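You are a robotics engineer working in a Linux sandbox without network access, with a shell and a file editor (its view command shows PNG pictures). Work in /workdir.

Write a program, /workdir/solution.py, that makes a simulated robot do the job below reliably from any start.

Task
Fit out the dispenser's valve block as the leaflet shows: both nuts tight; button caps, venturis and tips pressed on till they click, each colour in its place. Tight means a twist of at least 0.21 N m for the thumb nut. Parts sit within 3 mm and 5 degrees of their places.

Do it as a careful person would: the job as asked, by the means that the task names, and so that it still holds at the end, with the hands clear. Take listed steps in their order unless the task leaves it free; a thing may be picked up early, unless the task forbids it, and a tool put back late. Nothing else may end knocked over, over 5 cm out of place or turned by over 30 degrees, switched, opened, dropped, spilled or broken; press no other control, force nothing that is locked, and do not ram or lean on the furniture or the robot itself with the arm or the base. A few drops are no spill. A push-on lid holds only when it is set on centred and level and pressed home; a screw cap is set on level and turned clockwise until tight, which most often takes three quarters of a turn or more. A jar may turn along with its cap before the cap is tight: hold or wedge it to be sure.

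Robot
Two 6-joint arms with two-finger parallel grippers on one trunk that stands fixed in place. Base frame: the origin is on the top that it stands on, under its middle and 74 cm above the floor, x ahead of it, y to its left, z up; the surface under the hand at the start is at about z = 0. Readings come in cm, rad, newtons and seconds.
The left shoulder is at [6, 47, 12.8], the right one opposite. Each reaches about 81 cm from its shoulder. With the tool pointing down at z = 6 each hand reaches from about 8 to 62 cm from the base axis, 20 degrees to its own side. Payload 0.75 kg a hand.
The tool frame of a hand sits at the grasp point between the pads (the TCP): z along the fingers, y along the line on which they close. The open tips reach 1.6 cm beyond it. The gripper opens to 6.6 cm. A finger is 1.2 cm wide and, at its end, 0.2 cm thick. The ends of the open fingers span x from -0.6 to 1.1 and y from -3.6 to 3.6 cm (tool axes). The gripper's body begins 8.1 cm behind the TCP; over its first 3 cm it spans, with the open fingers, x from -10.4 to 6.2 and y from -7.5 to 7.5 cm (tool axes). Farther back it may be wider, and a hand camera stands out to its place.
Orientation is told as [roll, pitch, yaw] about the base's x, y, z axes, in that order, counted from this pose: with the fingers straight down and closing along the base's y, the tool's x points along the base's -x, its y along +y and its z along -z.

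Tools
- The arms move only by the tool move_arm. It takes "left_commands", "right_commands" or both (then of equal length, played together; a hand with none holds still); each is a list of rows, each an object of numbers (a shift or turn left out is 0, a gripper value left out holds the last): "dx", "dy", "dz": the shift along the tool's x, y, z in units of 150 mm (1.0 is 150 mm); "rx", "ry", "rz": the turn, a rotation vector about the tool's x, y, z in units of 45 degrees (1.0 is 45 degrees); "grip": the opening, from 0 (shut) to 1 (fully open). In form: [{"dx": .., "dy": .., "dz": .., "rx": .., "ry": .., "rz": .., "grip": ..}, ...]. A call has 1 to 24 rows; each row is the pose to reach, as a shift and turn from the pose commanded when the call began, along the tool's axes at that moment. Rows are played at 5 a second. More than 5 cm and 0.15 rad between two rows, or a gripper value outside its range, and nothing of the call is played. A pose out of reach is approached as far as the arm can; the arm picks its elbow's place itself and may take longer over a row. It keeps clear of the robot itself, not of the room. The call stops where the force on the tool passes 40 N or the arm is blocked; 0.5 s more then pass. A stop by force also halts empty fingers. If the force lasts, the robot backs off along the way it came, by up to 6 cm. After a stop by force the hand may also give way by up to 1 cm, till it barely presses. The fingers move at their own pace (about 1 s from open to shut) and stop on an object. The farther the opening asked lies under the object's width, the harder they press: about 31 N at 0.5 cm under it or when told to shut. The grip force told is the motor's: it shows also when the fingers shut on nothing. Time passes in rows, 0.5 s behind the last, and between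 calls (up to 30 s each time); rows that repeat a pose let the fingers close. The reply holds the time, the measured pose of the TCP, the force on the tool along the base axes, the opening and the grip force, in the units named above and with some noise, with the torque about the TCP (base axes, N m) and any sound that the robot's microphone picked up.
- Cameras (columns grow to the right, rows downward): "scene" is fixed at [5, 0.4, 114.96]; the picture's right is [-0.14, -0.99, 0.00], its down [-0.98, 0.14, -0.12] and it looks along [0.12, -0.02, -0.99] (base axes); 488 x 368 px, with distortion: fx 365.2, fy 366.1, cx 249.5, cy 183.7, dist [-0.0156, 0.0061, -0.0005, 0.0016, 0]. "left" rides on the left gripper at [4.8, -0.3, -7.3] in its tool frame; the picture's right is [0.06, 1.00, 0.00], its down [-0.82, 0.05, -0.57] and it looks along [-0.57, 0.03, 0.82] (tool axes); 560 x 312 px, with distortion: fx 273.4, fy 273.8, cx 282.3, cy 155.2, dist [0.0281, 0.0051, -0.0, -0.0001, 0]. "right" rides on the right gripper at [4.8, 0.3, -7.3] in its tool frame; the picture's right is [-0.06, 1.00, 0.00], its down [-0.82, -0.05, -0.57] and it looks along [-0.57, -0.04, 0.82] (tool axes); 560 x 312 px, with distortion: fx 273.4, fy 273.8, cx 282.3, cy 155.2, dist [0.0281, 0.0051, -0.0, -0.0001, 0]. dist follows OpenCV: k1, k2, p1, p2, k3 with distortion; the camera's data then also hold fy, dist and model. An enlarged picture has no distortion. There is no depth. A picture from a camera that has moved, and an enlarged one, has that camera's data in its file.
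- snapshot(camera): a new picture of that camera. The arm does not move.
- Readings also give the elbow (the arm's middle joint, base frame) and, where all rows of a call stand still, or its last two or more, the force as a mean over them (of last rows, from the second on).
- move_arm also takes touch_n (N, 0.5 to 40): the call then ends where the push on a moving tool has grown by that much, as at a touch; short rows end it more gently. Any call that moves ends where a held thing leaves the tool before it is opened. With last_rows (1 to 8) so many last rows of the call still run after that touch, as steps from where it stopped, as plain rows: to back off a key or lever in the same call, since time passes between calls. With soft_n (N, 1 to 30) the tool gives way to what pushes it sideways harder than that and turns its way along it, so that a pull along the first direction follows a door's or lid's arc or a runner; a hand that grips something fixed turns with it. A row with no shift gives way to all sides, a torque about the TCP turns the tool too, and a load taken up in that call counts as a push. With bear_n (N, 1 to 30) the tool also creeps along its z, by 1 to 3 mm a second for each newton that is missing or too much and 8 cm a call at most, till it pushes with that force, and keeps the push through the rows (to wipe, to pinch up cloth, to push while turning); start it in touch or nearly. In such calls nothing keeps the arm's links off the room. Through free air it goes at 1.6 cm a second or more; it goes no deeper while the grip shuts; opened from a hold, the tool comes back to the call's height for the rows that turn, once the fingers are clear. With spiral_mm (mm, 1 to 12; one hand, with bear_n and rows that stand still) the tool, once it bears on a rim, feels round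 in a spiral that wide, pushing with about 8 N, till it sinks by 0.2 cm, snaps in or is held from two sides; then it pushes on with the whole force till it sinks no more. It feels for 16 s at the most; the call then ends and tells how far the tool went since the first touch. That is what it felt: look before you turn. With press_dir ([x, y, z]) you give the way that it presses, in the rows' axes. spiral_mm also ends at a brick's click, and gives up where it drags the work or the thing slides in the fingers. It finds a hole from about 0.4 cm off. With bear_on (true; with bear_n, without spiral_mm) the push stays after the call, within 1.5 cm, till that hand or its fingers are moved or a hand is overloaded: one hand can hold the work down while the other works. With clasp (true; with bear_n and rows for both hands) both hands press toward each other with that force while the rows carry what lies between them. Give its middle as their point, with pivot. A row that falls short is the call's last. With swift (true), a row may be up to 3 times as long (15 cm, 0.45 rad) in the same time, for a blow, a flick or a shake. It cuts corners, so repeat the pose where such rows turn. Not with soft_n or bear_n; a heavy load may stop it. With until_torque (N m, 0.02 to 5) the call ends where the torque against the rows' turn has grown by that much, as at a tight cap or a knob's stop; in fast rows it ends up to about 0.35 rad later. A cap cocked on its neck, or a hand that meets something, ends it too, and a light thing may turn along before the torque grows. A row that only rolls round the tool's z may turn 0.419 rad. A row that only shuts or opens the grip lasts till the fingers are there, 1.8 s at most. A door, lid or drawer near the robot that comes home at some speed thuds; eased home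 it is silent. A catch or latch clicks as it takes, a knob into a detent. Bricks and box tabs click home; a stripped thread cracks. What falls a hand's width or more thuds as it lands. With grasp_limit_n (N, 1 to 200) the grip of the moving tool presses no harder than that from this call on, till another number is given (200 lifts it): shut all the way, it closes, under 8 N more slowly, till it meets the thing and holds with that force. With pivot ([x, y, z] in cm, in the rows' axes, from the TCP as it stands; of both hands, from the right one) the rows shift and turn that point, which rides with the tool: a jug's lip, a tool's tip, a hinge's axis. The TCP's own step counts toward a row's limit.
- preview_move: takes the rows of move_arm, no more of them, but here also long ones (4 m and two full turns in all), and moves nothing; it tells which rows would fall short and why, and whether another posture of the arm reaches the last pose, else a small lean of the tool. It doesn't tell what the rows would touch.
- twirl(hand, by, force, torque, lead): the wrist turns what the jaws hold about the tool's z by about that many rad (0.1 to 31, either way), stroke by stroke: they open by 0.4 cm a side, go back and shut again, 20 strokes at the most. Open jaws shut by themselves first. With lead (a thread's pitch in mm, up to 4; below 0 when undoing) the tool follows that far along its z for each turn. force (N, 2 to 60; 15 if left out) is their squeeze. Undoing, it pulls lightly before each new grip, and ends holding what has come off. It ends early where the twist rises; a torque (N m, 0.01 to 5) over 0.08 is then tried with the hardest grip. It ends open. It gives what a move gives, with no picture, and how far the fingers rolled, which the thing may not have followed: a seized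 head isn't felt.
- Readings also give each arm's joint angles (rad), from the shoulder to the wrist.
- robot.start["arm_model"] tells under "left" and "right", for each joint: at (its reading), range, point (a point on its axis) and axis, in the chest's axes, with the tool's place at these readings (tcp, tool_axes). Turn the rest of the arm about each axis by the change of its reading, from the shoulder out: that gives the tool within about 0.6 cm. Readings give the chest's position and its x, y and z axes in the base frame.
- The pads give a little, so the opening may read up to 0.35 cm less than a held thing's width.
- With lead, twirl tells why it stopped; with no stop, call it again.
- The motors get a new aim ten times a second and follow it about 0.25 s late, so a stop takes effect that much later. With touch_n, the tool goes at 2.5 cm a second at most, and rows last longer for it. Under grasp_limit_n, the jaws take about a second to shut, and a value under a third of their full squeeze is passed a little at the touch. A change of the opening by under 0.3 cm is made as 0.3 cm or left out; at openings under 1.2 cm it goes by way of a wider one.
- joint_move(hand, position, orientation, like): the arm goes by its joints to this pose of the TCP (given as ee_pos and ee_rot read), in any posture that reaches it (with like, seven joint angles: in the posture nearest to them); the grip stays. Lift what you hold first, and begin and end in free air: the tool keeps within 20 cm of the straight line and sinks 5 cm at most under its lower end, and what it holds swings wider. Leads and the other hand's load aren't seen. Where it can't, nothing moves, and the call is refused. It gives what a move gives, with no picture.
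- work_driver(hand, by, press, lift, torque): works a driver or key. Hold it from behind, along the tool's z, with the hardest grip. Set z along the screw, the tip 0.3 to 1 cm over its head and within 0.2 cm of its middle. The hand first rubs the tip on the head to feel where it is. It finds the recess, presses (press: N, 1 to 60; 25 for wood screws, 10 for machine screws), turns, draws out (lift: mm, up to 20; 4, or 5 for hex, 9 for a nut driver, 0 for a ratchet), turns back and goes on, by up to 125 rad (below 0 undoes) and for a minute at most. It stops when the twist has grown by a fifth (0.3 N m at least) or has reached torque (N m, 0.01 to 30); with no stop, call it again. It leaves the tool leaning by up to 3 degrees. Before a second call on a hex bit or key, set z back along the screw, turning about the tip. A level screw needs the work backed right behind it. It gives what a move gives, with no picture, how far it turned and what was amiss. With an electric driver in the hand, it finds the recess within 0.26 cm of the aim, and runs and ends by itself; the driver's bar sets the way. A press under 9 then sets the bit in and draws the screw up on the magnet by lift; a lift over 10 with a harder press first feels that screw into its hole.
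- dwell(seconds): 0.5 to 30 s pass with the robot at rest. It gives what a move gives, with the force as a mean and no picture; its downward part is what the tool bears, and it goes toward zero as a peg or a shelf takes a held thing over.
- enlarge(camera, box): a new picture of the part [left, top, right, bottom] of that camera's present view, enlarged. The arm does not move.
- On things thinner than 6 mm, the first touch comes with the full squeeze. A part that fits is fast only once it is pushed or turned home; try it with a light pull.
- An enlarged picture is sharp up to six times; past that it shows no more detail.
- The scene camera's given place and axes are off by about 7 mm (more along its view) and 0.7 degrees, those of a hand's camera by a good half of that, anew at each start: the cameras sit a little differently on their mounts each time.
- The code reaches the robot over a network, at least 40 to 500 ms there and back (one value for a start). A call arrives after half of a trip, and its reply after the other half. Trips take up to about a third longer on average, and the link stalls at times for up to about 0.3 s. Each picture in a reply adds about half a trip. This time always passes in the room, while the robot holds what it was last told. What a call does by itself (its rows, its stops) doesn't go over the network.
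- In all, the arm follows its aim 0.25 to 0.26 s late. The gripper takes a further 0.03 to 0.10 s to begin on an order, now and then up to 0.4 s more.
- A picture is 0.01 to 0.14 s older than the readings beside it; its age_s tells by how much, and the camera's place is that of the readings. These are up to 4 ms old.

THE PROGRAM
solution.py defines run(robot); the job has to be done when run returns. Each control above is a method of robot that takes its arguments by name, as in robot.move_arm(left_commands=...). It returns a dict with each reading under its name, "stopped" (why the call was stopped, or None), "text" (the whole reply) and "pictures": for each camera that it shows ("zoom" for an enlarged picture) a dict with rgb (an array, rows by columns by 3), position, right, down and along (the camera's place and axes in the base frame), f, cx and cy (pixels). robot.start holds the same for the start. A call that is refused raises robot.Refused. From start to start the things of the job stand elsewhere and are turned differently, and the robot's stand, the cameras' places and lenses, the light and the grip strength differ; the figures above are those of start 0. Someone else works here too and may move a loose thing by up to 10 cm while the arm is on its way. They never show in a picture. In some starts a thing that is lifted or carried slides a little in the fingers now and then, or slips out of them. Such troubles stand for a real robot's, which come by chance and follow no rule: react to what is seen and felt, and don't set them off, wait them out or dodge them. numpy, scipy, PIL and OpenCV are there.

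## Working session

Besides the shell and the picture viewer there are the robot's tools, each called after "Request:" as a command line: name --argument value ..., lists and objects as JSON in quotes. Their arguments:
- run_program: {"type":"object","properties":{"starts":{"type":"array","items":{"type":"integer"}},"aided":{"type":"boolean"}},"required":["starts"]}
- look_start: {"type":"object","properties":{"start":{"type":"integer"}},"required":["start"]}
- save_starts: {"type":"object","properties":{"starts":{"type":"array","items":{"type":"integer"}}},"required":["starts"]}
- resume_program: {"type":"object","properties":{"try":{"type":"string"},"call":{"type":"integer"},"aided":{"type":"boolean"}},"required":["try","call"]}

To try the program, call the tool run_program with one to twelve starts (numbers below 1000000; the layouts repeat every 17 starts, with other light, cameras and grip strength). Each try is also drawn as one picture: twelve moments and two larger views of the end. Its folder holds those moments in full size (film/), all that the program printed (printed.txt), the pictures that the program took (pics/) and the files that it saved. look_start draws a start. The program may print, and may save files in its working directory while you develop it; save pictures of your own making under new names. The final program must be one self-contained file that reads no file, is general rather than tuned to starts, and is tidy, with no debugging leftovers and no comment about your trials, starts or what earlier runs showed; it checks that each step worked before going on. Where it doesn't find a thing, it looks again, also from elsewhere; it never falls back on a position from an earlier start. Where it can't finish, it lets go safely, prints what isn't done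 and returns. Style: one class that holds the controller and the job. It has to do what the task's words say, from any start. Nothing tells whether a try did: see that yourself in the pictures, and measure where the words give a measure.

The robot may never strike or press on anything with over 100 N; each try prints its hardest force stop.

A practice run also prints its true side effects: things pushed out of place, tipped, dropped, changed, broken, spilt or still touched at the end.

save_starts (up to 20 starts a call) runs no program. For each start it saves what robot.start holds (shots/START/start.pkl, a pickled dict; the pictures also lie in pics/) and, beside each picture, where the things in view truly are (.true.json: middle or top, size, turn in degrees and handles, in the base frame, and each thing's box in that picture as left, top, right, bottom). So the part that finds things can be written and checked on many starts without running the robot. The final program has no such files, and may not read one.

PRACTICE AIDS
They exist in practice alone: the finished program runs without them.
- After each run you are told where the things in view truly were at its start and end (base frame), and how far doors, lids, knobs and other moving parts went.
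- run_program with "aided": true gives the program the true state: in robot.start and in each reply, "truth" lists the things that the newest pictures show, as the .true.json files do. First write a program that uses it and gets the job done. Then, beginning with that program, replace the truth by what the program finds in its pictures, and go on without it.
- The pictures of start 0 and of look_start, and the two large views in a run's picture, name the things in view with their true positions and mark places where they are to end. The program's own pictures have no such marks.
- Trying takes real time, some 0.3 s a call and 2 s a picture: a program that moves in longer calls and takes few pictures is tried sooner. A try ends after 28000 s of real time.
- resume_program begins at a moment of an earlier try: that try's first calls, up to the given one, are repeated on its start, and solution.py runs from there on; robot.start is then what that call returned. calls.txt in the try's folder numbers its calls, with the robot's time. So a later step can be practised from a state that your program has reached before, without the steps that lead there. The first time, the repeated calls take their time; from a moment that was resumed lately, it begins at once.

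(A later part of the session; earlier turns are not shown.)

```bash
cd /workdir && sed -n 860,1270p dev/sol.py
```

```text
        for body, place in [(form, frame), *others]:
            back = inverse(place)
            seen[seen] = ~hidden(body, apply(back, points[seen]), apply(back, [eye])[0])
        along = project(shot, points[seen] + 0.01 * ways[seen] @ frame[:3, :3].T) - pixels[seen]
        normals = along[:, ::-1] * (1, -1) / (norm(along)[:, None] + 1e-12)
        return points[seen], pixels[seen], normals

    @staticmethod
    def nearest_edge(shot, pixels, normals, scale):
        """How far along each normal the likeliest edge lies, and how clear it is (0 to 1)."""
        reach = int(2 * scale) + 2
        steps = np.arange(-reach - 1, reach + 2)
        strip = 0
        for aside in (-1.5, 0, 1.5):
            at = (pixels + aside * normals[:, ::-1] * (1, -1))[:, None] + normals[:, None] * steps[:, None]
            strip = strip + cv2.remap(shot.tone, at.astype(np.float32), None, cv2.INTER_LINEAR,
                                      borderMode=cv2.BORDER_REPLICATE) / 3
        slope = norm(strip[:, 2:] - strip[:, :-2]) / (strip.mean((1, 2))[:, None] + 20)
        before, here, after, steps = slope[:, :-2], slope[:, 1:-1], slope[:, 2:], steps[2:-2]
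        merit = ((here > before) & (here >= after)) * here / (here + 0.15)
        pick = np.arange(len(slope)), (merit * np.exp(-(steps / scale) ** 2 / 2.9)).argmax(1)
        before, here, after = before[pick], here[pick], after[pick]
        offset = steps[pick[1]] + (before - after) / np.minimum(2 * (before - 2 * here + after), -1e-6)
        found = merit[pick] > 0
        return np.where(found, offset, 0), found * here ** 2 / (here ** 2 + 0.04 ** 2)

    def following(self, shots, form, frame, shifts, others=()):
        """How well the edges of a shape follow the run of those in the pictures, for each of these shifts."""
        total, count = np.zeros(len(shifts)), 12
        for shot in shots:
            points, _, normals = self.edges(shot, form, frame, others, 4)
            column, row = cell_of(project(shot, (points + shifts[:, None]).reshape(-1, 3)))
            angle = 2 * np.arctan2(normals[:, 1], normals[:, 0])
            wanted = np.c_[np.cos(angle), np.sin(angle)].ravel()
            total += shot.grain[row, column].reshape(len(shifts), len(wanted)) @ wanted
            count += len(points)
        return total / count

    def slide(self, shots, form, frame, axes, reach, others=()):
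        """A shape shifted along the x and y of `axes`, up to `reach` each, to where it best fits the pictures."""
        shifts = grid(*reach, 0.07) @ axes[:3, :3].T
        gain = self.following(shots, form, frame, shifts, others) - 0.03 * norm(shifts)
        return pose(shifts[gain.argmax()]) @ frame

    def fit(self, shots, form, frame, spread, axes=None, scales=(5, 3.5, 2.5, 1.7, 1.2, 1), others=()):
        """Move a shape till its edges lie on those of the pictures.  `spread` tells how far it may
        shift along and turn about `axes`; the score is the share of its edges that were found."""
        axes = pose(frame[:3, 3]) if axes is None else axes
        state, prior = np.zeros(6), np.diag(1 / np.square(spread))
        result = SimpleNamespace(frame=frame, score=0.0, count=0, information=prior)
        for scale in scales:
            rows = []
            for shot in shots:
                points, pixels, normals = self.edges(shot, form, result.frame, others)
                if len(points):
                    seen = apply(inverse(shot.camera), points)
                    pull = np.c_[normals, -(normals * seen[:, :2]).sum(1) / seen[:, 2]]
                    pull = pull * shot.f / seen[:, 2:] @ shot.camera[:3, :3].T @ axes[:3, :3]
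                    lever = apply(inverse(axes), points) - state[:3]
                    rows.append(np.c_[pull, np.cross(lever, pull),
                                      np.transpose(self.nearest_edge(shot, pixels, normals, scale))])
            if sum(map(len, rows)) < 12:
                return result
            slopes, offsets, clear = np.split(np.vstack(rows), [6, 7], axis=1)
            step = np.zeros(6)
            for _ in range(6):
                misses = offsets - slopes @ step[:, None]
                weighted = slopes * clear / (1 + (2 * misses / scale) ** 2) ** 2 / scale ** 2
                information = weighted.T @ slopes + prior
                step = np.linalg.solve(information, weighted.T @ offsets[:, 0] - prior @ state)
            state = twist(pose(state[:3] + step[:3], step[3:]) @ pose(turn=state[3:]))
            result = SimpleNamespace(frame=axes @ pose(state[:3], state[3:]) @ inverse(axes) @ frame,
                                     score=np.mean(clear * (np.abs(misses) < scale)),
                                     count=len(slopes), information=information)
        return result

    @staticmethod
    def from_above(shot, image, corner, size, cell, height):
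        """Lay a picture onto a level grid (rows along y, columns along x); unseen cells are 0."""
        cells = pose((*corner, height)) @ np.diag([cell, cell, 1, 1])
        lens = np.array([[shot.f, 0, shot.centre[0]], [0, shot.f, shot.centre[1]], [0, 0, 1]])
        warp = lens @ (inverse(shot.camera) @ cells)[:3, [0, 1, 3]]
        flat = cv2.warpPerspective(np.float32(image), warp, size,
                                   flags=cv2.INTER_LINEAR | cv2.WARP_INVERSE_MAP)
        columns, rows = np.meshgrid(np.arange(size[0]), np.arange(size[1]))
        flat[warp[2, 0] * columns + warp[2, 1] * rows + warp[2, 2] < 2] = 0
        return flat

    def search(self, shots, form, guess, level, span, turns=(0,), rises=(0,)):
        """Likely poses of a large shape, up to `span` from a guess, by the run of its edges."""
        cell, half = 0.15, 150
        slack = int(span / cell)
        corner, size = guess[:2, 3] - (half + slack) * cell, (2 * (half + slack),) * 2
        field, views = 0, 0
        for shot in shots:
            free = self.from_above(shot, shot.free, corner, size, cell, level)
            free = (cv2.erode(free, np.ones((5, 5))) > 0.99)[..., None]
            field = field + grain(self.from_above(shot, shot.tone, corner, size, cell, level)) * free
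            views = views + free
        field = cv2.GaussianBlur(np.float32(field / np.maximum(views, 1)), (0, 0), 1.5)
        eye, found = shots[0].camera[:3, 3] if len(shots) == 1 else guess[:3, 3] + (0, 0, 1000), []
        for turn, rise in itertools.product(turns, rises):
            frame = lifted(guess, rise) @ spin(2, turn)
            local_eye = apply(inverse(frame), [eye])[0]
            local, ways = outline(form, local_eye, 0.4)
            seen = ~hidden(form, local, local_eye)
            flat = [eye[:2] + (points - eye)[:, :2] * (level - eye[2]) / (points - eye)[:, 2:]
                    for points in (apply(frame, local[seen] + k * ways[seen]) for k in (0, 0.01))]
            angle = 2 * np.arctan2(*(flat[1] - flat[0]).T[::-1])
            cells = np.clip(((flat[0] - guess[:2, 3]) / cell).round().astype(int) + half, 0, 2 * half - 1)
            pattern = np.zeros((2 * half, 2 * half, 2), np.float32)
            pattern[cells[:, 1], cells[:, 0]] = -np.c_[np.cos(angle), np.sin(angle)]
            match = cv2.matchTemplate(field, pattern, cv2.TM_CCORR)
            for _ in range(3):
                _, best, _, at = cv2.minMaxLoc(match)
                found.append((best, pose((*(np.array(at) - slack) * cell, 0)) @ frame))
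                cv2.circle(match, at, int(2 / cell), 0, -1)
        return [frame for _, frame in sorted(found, key=lambda item: -item[0])]

    # ---------------------------------------------------------------- calibration

    def find_block(self, shot, guess, span, turns=(0,), rises=(0,), tries=2):
        """The block's pose as this picture alone gives it."""
        guesses = self.search([shot], BLOCK, guess, BLOCK_HEIGHT + 1, span, turns, rises)[:tries]
        fits = [self.fit([shot], BLOCK, frame, (3, 3, 3, 0.1, 0.1, 0.1), scales=(6, 4, 3, 2, 1.5, 1, 1))
                for frame in guesses]
        return max(fits, key=lambda found: (found.score - 0.5) * found.count)

    def note(self, shot, found):
        """Keep a sighting of the block: its pose in the camera's frame and how sure that is."""
        lever = np.eye(6)
        lever[:3, 3:] = np.cross(np.eye(3), shot.camera[:3, 3] - found.frame[:3, 3]).T
        doubt = lever @ np.linalg.inv(found.information) @ lever.T * 2
        doubt += np.diag(np.square([0.03, 0.03, 0.03, 0.001, 0.001, 0.001]))
        self.sightings.append((shot.hand, shot.reading, inverse(found.frame) @ shot.camera,
                               np.linalg.inv(np.linalg.cholesky(doubt))))

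    def calibrate(self):
        """Joint offsets, camera mounts and the block's pose that explain all sightings best."""
        def unpack(x):
            return (pose((x[0], x[1], x[2]), (0, 0, x[3])), dict(zip(SIDE, x[4:16].reshape(2, 6))),
                    {hand: self.given[hand] @ pose(*part)
                     for hand, part in zip(SIDE, x[16:].reshape(2, 2, 3))})

        def misses(x):
            block, offset, mount = unpack(x)
            out = [(x - usual) / spread]
            for hand in {sighting[0] for sighting in self.sightings}:
                readings, seen, whiten = map(np.array, zip(*[
                    sighting[1:] for sighting in self.sightings if sighting[0] == hand]))
                seen, meant = block @ seen, forward(hand, readings + offset[hand]) @ mount[hand]
                miss = np.c_[(meant - seen)[:, :3, 3], twist(meant @ inverse(seen))[:, 3:]]
                miss = np.einsum('nij,nj->ni', whiten, miss)
                out.append((miss / (1 + (norm(miss)[:, None] / 6) ** 2) ** 0.25).ravel())
            return np.concatenate(out)

        usual = np.r_[self.block[:2, 3], BLOCK_HEIGHT, twist(self.block)[5], np.zeros(24)]
        spread = np.r_[50, 50, 0.1, 1, [0.012, 0.012, 0.012, 0.04, 0.04, 0.04] * 2,
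                       [0.4, 0.4, 0.4, 0.007, 0.007, 0.007] * 2]
        self.block, self.offset, self.mount = unpack(least_squares(misses, usual, x_scale=spread).x)

    def sight_block(self, hand, view, guess, *search, least=0.65):
        """Look for the block from a tool pose, and learn from what shows."""
        if view is None or not self.travel(hand, view.tool, exact=True):
            return None
        shot = self.shoot(hand)
        found = self.find_block(shot, guess, *search)
        return (shot, found) if found.score > least and found.count > 200 else None

    def locate_block(self):
        """Look over the middle of the table till the block shows."""
        for hand, place in (('right', (26, 0)), ('right', (18, -6)), ('left', (24, 8)),
                            ('right', (34, -10)), ('left', (34, 12))):
            self.make_way(hand)
            view = self.vantage(hand, np.array([*place, 4.0]), 32, lengthwise=(0, 1, 0))
            seen = self.sight_block(hand, view, pose((*place, BLOCK_HEIGHT)), 18,
                                    np.arange(-0.42, 0.43, 0.06), (-1.2, 0, 1.2), 8)
            if seen:
                self.block = pose((*seen[1].frame[:2, 3], BLOCK_HEIGHT), (0, 0, twist(seen[1].frame)[5]))
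                return True
        return False

    def learn(self, hand):
        """Look at the block from many sides, to learn where it is and how this arm truly stands."""
        side, count = SIDE[hand], 0
        self.make_way(hand)
        views = ((0, 31, 0, None), (0, 33, 0.2, 0), (4, 22, 0.25, -0.4), (6, 19, 0.3, -1), (6, 17, 0.4, -2),
                 (2, 18, 0.7, -1.4), (-4, 19, 0.6, -1.3), (8, 17, 0.7, -0.3), (9, 17, 0.4, 0.7),
                 (9, 18, 0.3, 2.0), (10, 17, 0.5, 3.1), (9, 15, 0.05, 0.5))
        for along, distance, slant, bearing in views:
            if count and distance > 30:
                continue
            point = apply(self.block, [(-2, along * side, 1)])[0]
            view = self.vantage(hand, point, distance, slant, bearing and bearing * side,
                                None if count else self.block[:3, 1])
            search = (((9, (-0.06, 0, 0.06), (-1.2, 0, 1.2), 8), (3, (-0.05, 0, 0.05), (-0.7, 0.7), 3), (2,))
                      [min(count, 1) + (count > 4)])
            seen = self.sight_block(hand, view, self.block, *search)
            if seen:
                self.note(*seen)
                self.calibrate()
                self.balance(self.develop(seen[0]))
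                count += 1
        return count >= 6

    def sweep(self, hand, cells, distance, slant):
        """Pictures from above that between them show these points of the table."""
        shots, left = [], np.ones(len(cells), bool)
        near = norm(cells[:, None] - cells[None]) < distance / 2.9
        while left.any():
            self.make_way(hand)
            way = norm(cells - self.tool(hand)[:3, 3])
            best = np.argmax(np.where(left, (near & left).sum(1) - 0.25 * way, -np.inf))
            view = self.vantage(hand, cells[near[best] & left].mean(0), distance, slant)
            left[best] = False
            if view and self.travel(hand, view.tool, True, OPEN):
                shots.append(self.shoot(hand))
                left &= ~self.shows(shots[-1], cells)
            else:
                left &= ~near[best]
        return shots

    def shows(self, shot, points):
        """Which of these points lie well inside a picture, seen steeply and past the block."""
        eye = shot.camera[:3, 3]
        inside = cv2.erode(shot.free.astype(np.uint8), np.ones((31, 31)), borderValue=0)
        column, row = cell_of(project(shot, points))
        steep = norm((points - eye)[:, :2]) < 1.0 * eye[2]
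        local = apply(inverse(self.block), np.vstack([points, eye]))
        return (inside[row, column] > 0) & steep & ~hidden(BLOCK, local[:-1], local[-1])

    def make_way(self, hand):
        """Take the other arm to its own side."""
        other = OTHER[hand]
        if norm(self.tool(other)[:3, 3] - PARK[other][:3, 3]) > 3:
            self.travel(other, PARK[other])

    # ---------------------------------------------------------------- finding the parts

    def balance(self, shot):
        """Take the block's top as grey, for this camera's colours."""
        spots = [(x, y, 0) for x in (-8, -5.3, -1.6, 4.4) for y in (-13, -6.6, 0, 6.6, 13)]
        column, row = cell_of(project(shot, apply(self.block, spots)))
        samples = shot.tone[row, column]
        self.greys[shot.hand] += list(samples[shot.free[row, column] & (samples.max(1) < 245)])

    @staticmethod
    def scale(shot):
        """About how many pixels a centimetre on the table takes up."""
        return shot.f / shot.camera[2, 3]

    @staticmethod
    def covered(shot, solids):
        """The pixels that these obstacles take up."""
        groups = []
        for body in solids:
            points = np.maximum(surface(body), (-np.inf, -np.inf, 0))
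            groups.append(project(shot, points[apply(inverse(shot.camera), points)[:, 2] > 1]))
        return fill(np.zeros(PICTURE[::-1], np.uint8), groups) > 0

    def against_ground(self, shot):
        """The pixels that look onto the table or a board, onto or near a board, and past the scenery;
        and each pixel's tone as a share of the ground's round it."""
        boards = [crate(frame, BOARD_BODY) for frame in self.boards]
        tops = [solid(lifted(body.frame, body.half[2]), body.half * (1, 1, 0)) for body in boards]
        scale, wood, sides = self.scale(shot), self.covered(shot, tops), self.covered(shot, boards)
        clear = shot.free & ~self.covered(shot, self.scenery() + bodies(self.those('loose', 'plate')))
        ratio, window = np.ones_like(shot.tone), (int(6 * scale),) * 2
        for region in (clear & ~sides, clear & wood):
            if region.sum() > 50:
                usual = np.median(shot.tone[region], 0) + 1
                like = np.float32(region & (np.abs(np.log((shot.tone + 1) / usual)).max(2) < 0.35))
                ground = ((cv2.blur(shot.tone * like[..., None], window) + 0.05 * usual)
                          / (cv2.blur(like, window)[..., None] + 0.05))
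                ratio[region] = (shot.tone / ground)[region]
        return SimpleNamespace(plain=clear & (wood | ~sides), wood=wood, clear=clear, ratio=ratio,
                               near_wood=cv2.dilate(np.uint8(sides), disc(0.35 * scale)) > 0)

    def colour_masks(self, shot, ground):
        """The pixels of each colour that the parts have."""
        grey = np.median([sample / sample.mean() for sample in self.greys[shot.hand]], 0)
        hue, saturation, value = cv2.split(cv2.cvtColor(np.float32(shot.tone / grey), cv2.COLOR_RGB2HSV))
        masks, scale, ratio = {}, self.scale(shot), ground.ratio
        for colour, (centre, spread, least, most) in HUES.items():
            off = np.abs((hue - centre + 180) % 360 - 180)
            core = (off < spread) & (saturation > least) & (saturation <= most) & (value * saturation > 12)
            rim = (off < spread + 5) & (saturation > (0.4 if colour == 'blue' else 0.6 * least))
            rim &= ~(ground.near_wood & (np.abs(hue - 32) < 14)) & (value * saturation > 10)
            core = opened(core, 0.12 * scale)
            masks[colour] = core | cv2.dilate(core, disc(0.5 * scale)) & rim
        tint, drab = ratio[..., 0] / (ratio[..., 2] + 1e-3), (saturation < 0.24) & ground.plain
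        lit = drab & (ratio.max(2) > 1.2) & (ratio.min(2) > 0.9)
        shaded = drab & (ratio.max(2) > 0.6) & np.where(ground.wood, tint < 0.88, tint > 1.12)
        masks['pale'] = lit | cv2.dilate(opened(lit, 0.25 * scale), disc(1.7 * scale)) & shaded
        dark = np.where(ground.wood, ratio[..., 0] < 0.66, ratio[..., 2] / tint.clip(1, 1.3) ** 1.5 < 0.5)
        masks['black'] = dark & (value * saturation < 0.3 * value + 5) & ground.plain
        masks = {colour: opened(mask, 0.08 * scale) for colour, mask in masks.items()}
        rings = (np.abs((hue + 180) % 360 - 183) < 16) & (saturation > 0.2) & ground.plain
        masks['black'] |= cv2.dilate(masks['black'], disc(1.1 * scale)) & rings
        return masks

    def evidence(self, shot):
        """For each colour: 1 where a part of it shows, -1 where none does, 0 where none could."""
        if not hasattr(shot, 'evidence'):
            shot.evidence, ground, scale = {}, self.against_ground(shot), self.scale(shot)
            for colour, mask in self.colour_masks(shot, ground).items():
                mask = cv2.morphologyEx(mask & ground.clear, cv2.MORPH_CLOSE, disc(0.2 * scale))
                for contour in cv2.findContours(mask, cv2.RETR_LIST, cv2.CHAIN_APPROX_SIMPLE)[0]:
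                    if cv2.contourArea(contour) < 9 * scale ** 2:
                        cv2.fillPoly(mask, [contour], 1)
                shot.evidence[colour] = np.where(mask, np.int8(1), -np.int8(ground.plain))
        return shot.evidence

    def match(self, shot, part, frame, reach):
        """Slide a part's silhouette over the evidence by up to `reach` pixels.  Gives its pose, how
        well the picture agrees with it (up to 1), and the share of it that could show."""
        groups = hulls(shot, FACES[part.kind], frame)
        size = np.ptp(groups.reshape(-1, 2), axis=0)
        if size.max() > 600:
            return frame, 0.0, 0.0
        border = 0.12 * size.min() + 2
        low = np.floor(groups.min((0, 1)) - border - 1).astype(int)
        width, height = (size + 2 * border + 4).astype(int)
        inside = fill(np.zeros((height, width), np.uint8), groups - low)
        around = cv2.dilate(inside, disc(border)) - inside
        patch = cv2.warpAffine(np.float32(self.evidence(shot)[part.colour]), np.c_[np.eye(2), reach - low],
                               (width + 2 * reach, height + 2 * reach))
        gain = cv2.matchTemplate(patch, np.float32(inside) - 0.3 * np.float32(around), cv2.TM_CCORR)
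        column, row = cv2.minMaxLoc(gain)[3]
        patch = patch[row:row + height, column:column + width]
        hit, miss = ((patch == sign)[inside > 0].sum() for sign in (1, -1))
        spill, shown = (patch == 1)[around > 0].sum(), (hit + miss) / (inside.sum() + 1)
        centre = middle(part.kind, frame)
        pixel = project(shot, [centre])[0] + (column - reach, row - reach)
        frame = pose(on_level(shot, pixel, centre[2]) - centre) @ frame
        return frame, hit / (hit + miss + spill + 1) * self.marked(shot, part.kind, frame), shown

    @staticmethod
    def marked(shot, kind, frame):
        """1 if a venturi's red rings or a nut's brass bush show where they should, down to 0.5."""
        if kind not in MARKS:
            return 1.0
        points = np.vstack([circle(*ring) for ring in MARKS[kind]])
        points = points[~hidden(FORMS[kind], points, apply(inverse(frame), [shot.camera[:3, 3]])[0])]
        column, row = cell_of(project(shot, apply(frame, points)))
        red, _, blue = shot.tone[row, column][shot.free[row, column]].T
        return 0.5 + min(np.mean(red > 1.3 * blue + 8), 0.5) if len(red) > 3 else 0.75

    def sunk_boards(self):
        """The boards as if they went on down through the table, to tell how far a point lies inside them."""
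        return [crate(frame, np.subtract(BOARD_BODY, ((0, 0, 9), (0, 0, 0)))) for frame in self.boards]

    def levels(self, place):
        """The heights of what may lie under a place."""
        gap = gaps(np.r_[place[:2], -4.0], self.sunk_boards())
        return [0.0] * bool(gap > -1.2) + [BOARD_BODY[1][2]] * bool(gap < 1.2)

    def explain(self, shot, part, pixel, reach):
        """The resting poses in which a part might explain a blob, each with its merit."""
        found = []
        for level in (0.0, BOARD_BODY[1][2]):
            place = on_level(shot, pixel, level + 1) - (0, 0, 1)
            if level in self.levels(place):
                for stance in stances(part.kind):
                    frame, agreement, shown = self.match(shot, part, resting(part.kind, place, *stance), reach)
                    found.append((agreement * likelihood(part.kind, frame) * shown ** 0.3, frame))
        return found

    def spot(self, shot, near=None, within=5.0):
        """The loose parts that a picture shows, if asked only those near a place."""
        found = []
        for colour, evidence in self.evidence(shot).items():
            _, _, stats, centres = cv2.connectedComponentsWithStats(np.uint8(evidence > 0))
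            for (*_, width, height, area), pixel in zip(stats[1:], centres[1:]):
                place = on_level(shot, pixel, 1.0)
                ray = place - shot.camera[:3, 3]
                scale = shot.f / (ray @ shot.camera[:3, 2])
                if (not 1.0 < area / scale ** 2 < 45 or norm(ray[:2]) > -1.6 * ray[2] or not self.on_bench(place)
                        or near is not None and norm((place - near)[:2]) > within):
                    continue
                reach = int(max(0.6 * scale, (max(width, height) - 4 * scale) / 2))
                parts = [new_part(kind, colour) for kind in COLOURS if colour in COLOURS[kind]]
                for part in parts:
                    part.merit, part.frame = max(self.explain(shot, part, pixel, reach),
                                                 key=lambda item: item[0], default=(0, None))
                found.append(max(parts, key=lambda part: part.merit))
        return [part for part in found if part.merit > 0.55]

    def on_bench(self, place):
        x, y, _ = apply(inverse(self.block), [place])[0]
        return place[0] > -4 and x < BENCH[0] - 2.5 and abs(y) < BENCH[1] - 2

    def gather(self, shots):
        """The loose parts that these pictures agree on, the surest first."""
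        found = [part for shot in shots for part in self.spot(shot)]
        for part in found:
            votes = np.array([self.match(shot, part, part.frame, 3)[1:] for shot in shots
                              if norm((shot.camera - part.frame)[:2, 3]) < 1.6 * shot.camera[2, 3]] + [(0, 0)])
            part.merit = (votes[:, 0] @ votes[:, 1] ** 2 + 0.1 * part.merit) / (votes[:, 1] @ votes[:, 1] + 0.2)
            part.merit *= likelihood(part.kind, part.frame)
        kept = []
        for part in sorted(found, key=lambda part: -part.merit):
            if part.merit > 0.45 and not any(overlap(part, other) for other in kept):
                kept.append(part)
        return kept

    def find_large(self, shots, form, guess, level):
        """The pose of a board, the plate or the leaflet, looked for round a guess."""
        shots = [shot for shot in shots if self.shows(shot, apply(guess, np.outer((-12, 0, 12), (0, 1, 0)))).any()]
        guesses = self.search(shots, form, guess, level, 12, np.arange(-0.4, 0.41, 0.04))[:4] if shots else []
        fits = [self.fit(shots, form, frame, (2, 2, 0.05, 0.003, 0.003, 0.1), scales=(5, 3.5, 2.5, 2))
```

```bash
cd /workdir && sed -n 1270,1660p dev/sol.py
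```

```text
        fits = [self.fit(shots, form, frame, (2, 2, 0.05, 0.003, 0.003, 0.1), scales=(5, 3.5, 2.5, 2))
                for frame in guesses]
        best = max(fits, key=lambda found: found.score, default=None)
        return best.frame if best and best.score > 0.7 and best.count > 80 else None

    def find_fixtures(self, shots):
        """Look in these pictures for whichever of the boards, the leaflet and the plate is not known."""
        def beside(*place):
            return self.block @ pose(np.subtract(place, (0, 0, BLOCK_HEIGHT)))

        for side in SIDE.values():
            guess = beside(5.6, 32.4 * side, 0)
            if all(norm(frame[:3, 3] - guess[:3, 3]) > 20 for frame in self.boards):
                frame = self.find_large(shots, BOARD, guess, BOARD_BODY[1][2])
                self.boards += [] if frame is None else [frame]
        if self.leaflet is None:
            self.leaflet = self.find_large(shots, LEAFLET, beside(23, 0, 0), 0)
        for level in (REST_HEIGHT, 0):
            if not self.those('loose', 'plate') + self.those('seated', 'plate'):
                frame = self.find_large(shots, PLATE, beside(13.5, 0, level), level + LENGTH['plate'])
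                self.parts += [] if frame is None else [new_part('plate', 'slate', frame, 1.0)]
                self.rests = frame if self.rests is None and level else self.rests

    def table_cells(self, hand):
        """Points all over this arm's half of the bench."""
        cells = np.array([(x, y * SIDE[hand], 1.0) for x in np.arange(0, 67, 3) for y in np.arange(0, 62, 3)])
        easel = crate(self.block, ((24, -20, -5), (60, 20, 0)))
        return cells[(gaps(cells, self.scenery() + [easel]) > 0.5) & [self.on_bench(cell) for cell in cells]]

    def survey(self, distance=32, slant=0.1, place=(0, 0), radius=np.inf):
        """Look over the bench, or the part of it round a place, for all that stands and lies there."""
        shots = []
        for hand in sorted(SIDE, key=lambda hand: -abs(self.tool(hand)[1, 3] - PARK[hand][1, 3])):
            cells = self.table_cells(hand)
            shots += self.sweep(hand, cells[norm(cells[:, :2] - place[:2]) < radius], distance, slant)
        self.find_fixtures(shots)
        self.revise(shots)

    # ---------------------------------------------------------------- looking closely

    def occluders(self, without=None):
        """The shapes that may hide something, each with its pose."""
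        parts = [part for part in self.those('seated') + self.those('loose') if part is not without]
        return ([(BLOCK, self.block)] + [(BOARD, frame) for frame in self.boards]
                + [(FORMS[part.kind], part.frame) for part in parts])

    def close_ups(self, hand, part, frame):
        """A whole picture and, of a small part, an enlarged one."""
        shots = [self.shoot(hand)]
        return shots if part.kind == 'plate' else shots + [self.zoom(hand, middle(part.kind, frame), 1.7)]

    def settle(self, shots, part, frame):
        """Refine the pose of a part that rests on something.  Far from the block, heights show a little
        off: `frame` is the pose as it shows, `rested` that pose at the height that was given."""
        form, others = FORMS[part.kind], self.occluders(part)
        start = self.slide(shots, form, frame, pose(), (0.84, 0.84), others)
        found = self.fit(shots, form, start, (0.5, 0.5, 0.22, 0.01, 0.01, 0.2), pose(middle(part.kind, start)),
                         (5, 4, 3, 2, 1.5, 1.5), others)
        sunk = (middle(part.kind, frame) - middle(part.kind, found.frame))[2]
        found.rested, found.score = lifted(found.frame, sunk), found.score * (abs(sunk) < 0.65)
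        return found

    @staticmethod
    def wrong_way_round(shot, frame):
        """Whether the end of a cap that faces the camera belies its pose: only one end has a bore."""
        eye = apply(inverse(frame), [shot.camera[:3, 3]])[0]
        end = LENGTH['cap'] * (eye[2] > 0)
        if abs(eye[2] - end) < 0.35 * norm(eye - (0, 0, end)):
            return False
        tones = [np.median(shot.tone[tuple(cell_of(project(shot, apply(frame, circle(r, end))))[::-1])].max(1))
                 for r in (0.22, 0.7)]
        return (tones[0] < 0.8 * tones[1]) == (end > 0)

    def guesses(self, shot, part):
        """Poses from which to look for a part: as it is thought to be, and as else it might rest."""
        frames, found = [part.frame], []
        if part.kind != 'plate' and not on_block(part):
            found = self.explain(shot, part, project(shot, [centre_of(part)])[0], int(0.8 * self.scale(shot)))
        for merit, frame in sorted(found, key=lambda item: -item[0]):
            alike = [other for other in frames if lies(other) == lies(frame)]
            if merit > 0.7 * max(item[0] for item in found) and len(alike) < 4 and not any(
                    abs(frame[:3, 2] @ other[:3, 2]) > 0.9
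                    and norm(middle(part.kind, frame) - middle(part.kind, other)) < 0.5 for other in alike):
                frames.append(frame)
        frames += [flipped(part.kind, frame, shot.camera[:3, 3]) for frame in frames]
        return [turned(part.kind, frame, angle) for frame in frames if likelihood(part.kind, frame)
                for angle in ((0, 0.15, -0.15) if lies(frame) else (0, 0.26, -0.26) if part.kind == 'nut' else (0,))]

    def identify(self, shots, part, least=0.68):
        """Refine the pose of a loose part, whichever way it rests; False if it doesn't show there."""
        def judge(guess):
            found = self.settle(shots, part, guess)
            sound = (found.count > 25 and likelihood(part.kind, guess)
                     and gaps(apply(found.rested, skin(part.kind)), boards).min() > -0.5)
            found.merit = found.score * self.marked(shots[0], part.kind, found.frame) if sound else 0
            return found

        boards, eye = self.sunk_boards(), shots[0].camera[:3, 3]
        best = max(map(judge, self.guesses(shots[0], part)), key=lambda found: found.merit)
        best, other = sorted((best, judge(flipped(part.kind, best.rested, eye))), key=lambda found: -found.merit)
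        if not best.merit or best.score < least:
            return False
        part.frame = (other if part.kind == 'cap' and self.wrong_way_round(shots[-1], best.frame) else best).rested
        for double in self.rivals(part):
            double.state = 'gone' if double.colour == part.colour else 'loose'
        return True

    def rivals(self, part):
        """The other loose parts that are thought to lie where this one does."""
        return [other for other in self.those('loose') if other is not part and overlap(part, other)]

    def revise(self, shots):
        """Bring what is known of the small loose parts into line with new pictures."""
        for part in self.those('loose'):
            votes = [self.match(shot, part, part.frame, int(0.8 * self.scale(shot))) for shot in shots
                     if part.kind != 'plate' and not on_block(part) and self.shows(shot, [centre_of(part)])[0]]
            frame, part.agreement, _ = max((vote for vote in votes if vote[2] > 0.7), key=lambda vote: vote[1],
                                           default=(part.frame, np.inf, 0))
            if part.agreement < 0.35:
                part.state = 'gone'
            elif norm((frame - part.frame)[:3, 3]) > 0.3:
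                part.frame, part.examined = frame, False
        for new in self.gather(shots):
            rivals = self.rivals(new)
            if ((new.merit > 0.65 and not rivals or any(self.shows(shot, [centre_of(new)])[0] for shot in shots))
                    and all(getattr(part, 'agreement', np.inf) < new.merit - 0.05 for part in rivals)):
                for part in rivals:
                    part.state, new.doubts = 'gone', part.doubts
                self.parts.append(new)

    def viewpoint(self, part):
        """The hand and the vantage for a close look at a part.  Caps and nuts are seen at a slant, to
        tell which way up they are; a lying cap is seen from one end."""
        point, axis = centre_of(part), part.frame[:3, 2]
        if part.kind == 'plate':
            views = [(0.1, None, part.frame[:3, 0])]
        elif part.kind == 'cap' and lies(part.frame):
            views = [(0.8, np.arctan2(way[1], way[0])) for way in (axis, -axis)]
        else:
            views = [(0.55 if part.kind in ('cap', 'nut') and not lies(part.frame) else 0.25,)]
        options, others = [], self.obstacles(part)
        for hand, farther in itertools.product(sorted(SIDE, key=lambda hand: norm(point - SHOULDER[hand])), (0, 4, 9)):
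            if all(cost > 1 for cost, _, _ in options):
                distance = (27 if part.kind == 'plate' else 14) + farther
                found = [self.vantage(hand, point, distance, *view, past=others) for view in views]
                options += [(view.cost + 0.1 * farther, hand, view.tool) for view in found if view]
        return min(options, key=lambda option: option[0], default=(0, None, None))[1:]

    def examine(self, part):
        """Look at a loose part and its neighbours from near by, each time from elsewhere.  What doesn't
        show is doubted, and where the part has gone from its place the bench round it is searched."""
        point, (hand, tool) = centre_of(part), self.viewpoint(part)
        sure, part.doubts = self.known(part.kind, part.colour), part.doubts + 1
        if hand:
            self.make_way(hand)
            if not self.travel(hand, tool, True, OPEN):
                part.doubts -= 0.7
                return
            self.tried[hand].append(tool)
            shots = self.close_ups(hand, part, part.frame)
            self.revise(shots[:1])
            if gaps(point, bodies(self.those('loose', part.kind))) > 0.3 and self.identify(shots, part, 0.8):
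                part.state = 'loose'
            for near in self.those('loose'):
                away = norm((centre_of(near) - point)[:2])
                if near.state == 'gone':
                    continue
                if near.kind == part.kind and away < 1.5:
                    near.examined = self.identify(shots, near, 0.68 if part.doubts < 2 or on_block(near) else 0.6)
                    near.doubts, near.merit = (0, max(near.merit, 0.75)) if near.examined else (part.doubts, near.merit)
                elif near.kind != 'plate' and away < 9 and self.shows(shots[0], [centre_of(near)])[0]:
                    if not near.examined and not self.identify(shots[:1], near, 0.6) and near.merit < 0.7:
                        near.state = 'gone'
        for near in self.those('loose'):
            near.state = 'gone' if near.doubts > 1 + (near.merit > 0.7) else 'loose'
        if part.state == 'gone' and part.merit > 0.65:
            self.look_for(part, point, sure)

    def known(self, kind, colour):
        """How many such parts are known for sure, of as many as the job needs."""
        return min(sum(part.state != 'gone' and part.merit > 0.65 and (part.kind, part.colour) == (kind, colour)
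                       for part in self.parts), COLOURS[kind].count(colour))

    def strike_out(self, shot):
        """Set a picture right by the block, and leave only the edges that nothing known accounts for."""
        shot.camera = self.block @ inverse(self.block_here(shot)) @ shot.camera
        known, shapes = np.zeros(PICTURE[::-1], np.uint8), self.occluders()
        for form, frame in shapes:
            _, pixels, normals = self.edges(shot, form, frame, shapes, 3)
            column, row = cell_of(pixels + np.arange(-4, 5)[:, None, None] * normals[:, ::-1] * (1, -1))
            known[row, column] = 1
        shot.grain[cv2.dilate(known, disc(2)) > 0] = 0
        return shot

    def comb(self, shots, kind):
        """The likeliest poses in which these pictures show a part on the block, on the plate or in a seat."""
        fixed, shifts, tiles, found = self.scenery(), grid(2.4, 2.4, 0.12), grid(4.7, 14.1, 4.7) - (1.8, 0, 0), []
        tops = [(tiles, stances(kind)), (tiles + (0, 0, 1.35), [(0, 0)])]
        if self.those('seated', 'plate'):
            tops += [(grid(0, 14.1, 4.7) + (STUDS[0][0], 0, STUD[1][1] + LENGTH['plate']), stances(kind))]
        for places, ways in tops:
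            for place in apply(self.block, places):
                free = shifts[gaps(place + shifts + (0, 0, 0.75), fixed) > 0.5]
                frames = np.array([resting(kind, place, *way) for way in ways])
                gains = np.array([self.following(shots, FORMS[kind], frame, free) for frame in frames])
                found += [(gains[k].max(), pose(free[gains[k].argmax()]) @ frames[k])
                          for k in (np.argsort(-gains.max(1))[:3] if len(free) else ())]
        frames = [frame for _, frame in sorted(found, key=lambda item: -item[0])[:30]]
        frames += [lifted(self.seat(kind, place), rise) for place in self.open_places(kind) for rise in (0, 0.7)]
        return [self.settle(shots, new_part(kind, None), frame) for frame in frames]

    def comb_for_plate(self, shots):
        """The poses in which these pictures may show the plate, level or not, on or beside the block."""
        spread, others, fits = (2, 2, 2, 0.03, 0.4, 0.1), self.occluders(), []
        for shot in shots:
            frames = self.search([shot], PLATE, self.block, BLOCK_HEIGHT, 13, np.arange(-0.24, 0.25, 0.04),
                                 (-3, 0, 2, 4.5))
            for frame in (frame @ spin(2, turn) for frame in frames[:2] for turn in (0, np.pi)):
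                frame = self.fit([shot], PLATE, frame, spread, frame, (7, 5, 3.5, 2.5, 2), others).frame
                fits.append(self.fit(shots, PLATE, frame, spread, frame, (12, 8, 5, 3.5, 2.5, 2), others))
        return [found for found in fits if self.following(shots, PLATE, found.frame, np.zeros((1, 3)), others) > 0.3]

    def colour_of(self, shots, part):
        """Which of its kind's colours these pictures show where a part lies."""
        votes = dict.fromkeys(COLOURS[part.kind], 0)
        for shot in shots if len(votes) > 1 else ():
            masks = self.colour_masks(shot, self.against_ground(shot))
            column, row = cell_of(project(shot, centre_of(part) + circle(0.3, 0)))
            votes = {colour: count + masks[colour][row, column].sum() for colour, count in votes.items()}
        return max(votes, key=votes.get)

    def search_block(self, kind):
        """Look over the block from several sides for a part that has fallen onto it."""
        shots = []
        for hand, side in SIDE.items():
            self.make_way(hand)
            for slant, bearing in ((0.45, 0), (0.45, np.pi), (0.4, -1.57), (0.05, 0)):
                point = apply(self.block, [(-2, 7 * side, 1)])[0]
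                view = self.vantage(hand, point, 21, slant, bearing * side, self.block[:3, 1])
                if view and self.travel(hand, view.tool, True, OPEN):
                    shots.append(self.strike_out(self.shoot(hand)))
        best = max(self.comb_for_plate(shots) if kind == 'plate' else self.comb(shots, kind),
                   key=lambda found: (found.score - 0.55) * found.count, default=None)
        if best and best.score > 0.62 and best.count > 60:
            part = new_part(kind, None, best.frame, best.score - 0.08)
            part.colour = self.colour_of(shots, part)
            self.parts.append(part)

    def look_for(self, part, place, wanted):
        """Search for a part that has gone, till that many of its sort are known again: round the place
        where it was, on the block, and all over the bench."""
        for search in (lambda: self.survey(place=place, radius=15), lambda: self.search_block(part.kind), self.survey):
            if self.known(part.kind, part.colour) < wanted:
                search()

    def look_in_hand(self, hand):
        """See how the held part sits between the fingers; the pictures, or None if it doesn't show.
        It is taken to sit much as before, unless it clearly fits better as having slid or turned."""
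        part = self.held[hand]
        shots = self.close_ups(hand, part, self.tool(hand) @ part.in_hand)
        tool, eye, before = shots[0].tool, shots[0].camera[:3, 3], shots[0].tool @ part.in_hand
        pads = tool @ pose((PAD_X, 0, HOLDS[part.kind][1]))
        sight = pads @ spin(1, np.arctan2(*-apply(inverse(pads), [eye])[0, [0, 2]]))
        roll = 0.3 if part.kind == 'nut' else 0.02

        def attempt(turn, reach, depth, play):
            frame = sight @ spin(1, turn) @ inverse(sight) @ before
            frame = self.slide(shots, FORMS[part.kind], frame, sight, (reach, reach / 5))
            return self.fit(shots, FORMS[part.kind], frame, (0.3, 0.1, depth, 0.02, play, roll), sight,
                            (10, 7, 5, 3.5, 2.5, 2, 1.5))

        best = attempt(0, 0.35, 0.05, 0.02)
        bar = best.score + 0.05
        for turn in (0, 0.25, -0.25, 0.5, -0.5, 0.8, -0.8, 1.1, -1.1):
            if best.score < 0.8:
                found = attempt(turn, 0.7, 0.3, 0.15)
                if found.score > bar + 0.25 * abs(turn) * (found.score < 0.8):
                    best, bar = found, found.score + 0.02
        if best.score < 0.5:
            return None
        across, _, depth = (middle(part.kind, best.frame) - middle(part.kind, before)) @ sight[:3, :3]
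        slid = abs(depth) > 0.4 or abs(across) > 0.2 or part.kind == 'plate'
        ray = middle(part.kind, best.frame) - eye
        part.in_hand = inverse(tool) @ pose(-depth * ray / norm(ray) * (not slid)) @ best.frame
        return shots

    def block_here(self, shot):
        """The block's pose as this picture shows it."""
        part = self.held[shot.hand]
        others = self.occluders()[1:] + ([(FORMS[part.kind], shot.tool @ part.in_hand)] if part else [])
        found = self.fit([shot], BLOCK, self.block, (0.2, 0.2, 0.1, 0.004, 0.004, 0.004), pose(shot.tool[:3, 3]),
                         (6, 4, 3, 2, 1.5, 1), others)
        return found.frame if found.score > 0.45 else self.block

    # ---------------------------------------------------------------- planning

    def seat(self, kind, index):
        """The pose of a part when it is in its place."""
        if kind == 'plate':
            return self.block @ pose((STUDS[0][0], 0, STUD[1][1]))
        if kind == 'nut':
            return self.block @ pose((*STUDS[index], STUD[1][1] + PLATE_BODY[1][2]))
        if kind == 'cap':
            return self.block @ pose((0, COLUMNS[index], STEM[3][1]))
        x, _, _, top = SOCKETS[kind]
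        return self.block @ pose((x, COLUMNS[index], top - ENTRY[kind]))

    def in_seat(self, part):
        """Whether a part stands in or right over any seat of its kind."""
        return any(norm((part.frame - self.seat(part.kind, place))[:2, 3]) < 0.7 and on_block(part)
                   for place in range(len(COLOURS[part.kind])))

    def ease(self, hand, part, frames, holds, spans, solids, slack, berth=2.3):
        """For each pose of a part and each grip: the cost and the best tool pose, of all turns about
        the part's axis.  The fingers stand `slack` wider than the part."""
        turns = np.radians(np.arange(0, 1 if part.kind == 'plate' else 360, 15))
        tools = np.array(frames)[:, None, None] @ spin(2, turns) @ holds[:, None]
        lean, skew = np.arccos(np.clip(-tools[..., 2, 2], -1, 1)), np.abs(tools[..., 2, 1])
        cost = np.where((lean < 0.93) & (skew < 0.4), lean ** 2 + 4 * skew ** 2, np.inf)
        able = np.isfinite(cost)
        cost[able] += sum(self.strain(hand, lifted(tools[able], rise), spans[0] + slack, berth)
                          for rise in (0, 1.5))
        cost += (np.abs(holds[:, 2, 1]) > 0.5)[:, None] + 0.3 * np.abs(np.sin(4 * turns)) * (part.kind == 'nut')
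        for span in np.unique(spans):
            able = np.isfinite(cost) & (spans == span)[:, None]
            width = min(span + slack, OPEN)
            cost[able] += np.where(self.room(tools[able], width, solids, most=0.2) > 0.06, 0, np.inf)
            able &= np.isfinite(cost)
            cost[able] += 8 * (0.7 - self.room(lifted(tools[able], 0.6), width, solids, most=0.7)) ** 2
        turning = np.abs(backward(hand, tools[np.isfinite(cost)]) - self.joints(hand))
        cost[np.isfinite(cost)] += 0.05 * turning.max(1, initial=0)
        best = cost.argmin(2)[..., None]
        return np.take_along_axis(cost, best, 2)[..., 0], np.take_along_axis(tools, best[..., None, None], 2)[:, :, 0]

    @staticmethod
    def free_places(solids, towards, count=5):
        """Some places on the table with much room round them, on the way to a point."""
        cells = np.array([(x, y, 0.6) for x in np.arange(12, 54, 2) for y in np.arange(-36, 37, 2)])
        merit = gaps(cells, solids, 7.0) - 0.04 * norm(cells - towards)
        places = []
        while len(places) < count and merit.max() > 1.5:
            places.append(cells[merit.argmax()] * (1, 1, 0))
            merit[norm(cells - places[-1]) < 22 / count ** 0.5] = 0
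        return places

    def way_out(self, hand, tools, width, solids, slants):
        """For each tool pose: the clearest straight way up, of these slants, and how much room it lacks."""
        ways = np.multiply.outer(np.sin(slants), np.cross(tools[:, :3, 1], (0, 0, 1)))
        ways[..., 2] = np.cos(slants)[:, None]
        shifts = [ways * HOVER / 2] + [ways * HOVER + (0, 0, rise) for rise in (0, 1.5, 3)]
        room = self.room(pose(shifts) @ tools, width, solids, most=0.6)
        able = (room.min(0) > 0.06) & np.isfinite(self.strain(hand, pose(shifts[1]) @ tools, width, -0.5))
        lack = np.where(able, ((0.6 - room) ** 2).sum(0), np.inf) + 0.1 * np.abs(slants)[:, None]
        return ways[lack.argmin(0), np.arange(len(tools))], lack.min(0)

    def ways_to_take(self, hand, part, holds, spans, solids):
        """The best way to take a part in each grip.  In a tight place the fingers open less or reach less
        deep; at the edge of the arm's reach they meet a lying part askew and turn it as they shut."""
        takes = [SimpleNamespace(cost=np.inf) for _ in holds]
        slants = np.array([0, 0.35, -0.35, 0.7, -0.7])[:1 if self.in_seat(part) else 5]
        shallow = pose((0, 0, max(HOLDS[part.kind][1] - 1.3, -0.3)))
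        for extra, slack, back, turn in TAKES:
            if extra > min(take.cost for take in takes) + 0.6 or turn and (part.kind == 'nut' or not lies(part.frame)):
                break
            (costs,), (tools,) = self.ease(hand, part, [turned(part.kind, part.frame, turn)],
                                           holds @ shallow if back else holds, spans, solids, slack, -0.5)
            for span in np.unique(spans[np.isfinite(costs) & (spans <= (2 * RADIUS[part.kind] if turn else OPEN))]):
                able, opening = np.flatnonzero(np.isfinite(costs) & (spans == span)), min(span + slack, OPEN)
                for k, way, lack in zip(able, *self.way_out(hand, tools[able], opening, solids, slants)):
                    take = SimpleNamespace(cost=costs[k] + 4 * lack + extra, tool=tools[k], opening=opening, way=way,
                                           turn=turn, span=span)
                    takes[k] = min(takes[k], take, key=lambda take: take.cost)
        return takes

    def stops(self, part, solids, count):
        """Poses in which a part may be put down on its way, and the cost of each: more where it was before."""
        if part.kind == 'plate':
            return [self.rests if self.rests is not None else part.frame], np.full(1, DETOUR)
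        ways = [(0, 0)] + [(LYING[part.kind], k * np.pi / 4) for k in range(8) if part.frame[2, 2] < 0.7]
        ways += [(np.pi, 0)] * bool(part.frame[2, 2] < -0.7)
        towards = np.mean([self.seat(part.kind, place) for place in self.open_places(part.kind, part.colour)], 0)
        frames = [resting(part.kind, place, *way) for place in self.free_places(solids, towards[:3, 3], count)
                  for way in ways]
        return frames, DETOUR + 2.0 * np.array([sum(norm((frame - old)[:3, 2:].T) @ (3, 1) < 2.5 for old in part.trail)
                                                for frame in frames])

    def plan(self, part, seating=True):
        """The next move of a part: to a seat, or to a place on the table from which that is easier."""
        holds, spans = grips(part.kind)
        solids, places = self.obstacles(part), self.open_places(part.kind, part.colour)
        if part.state == 'held':
```

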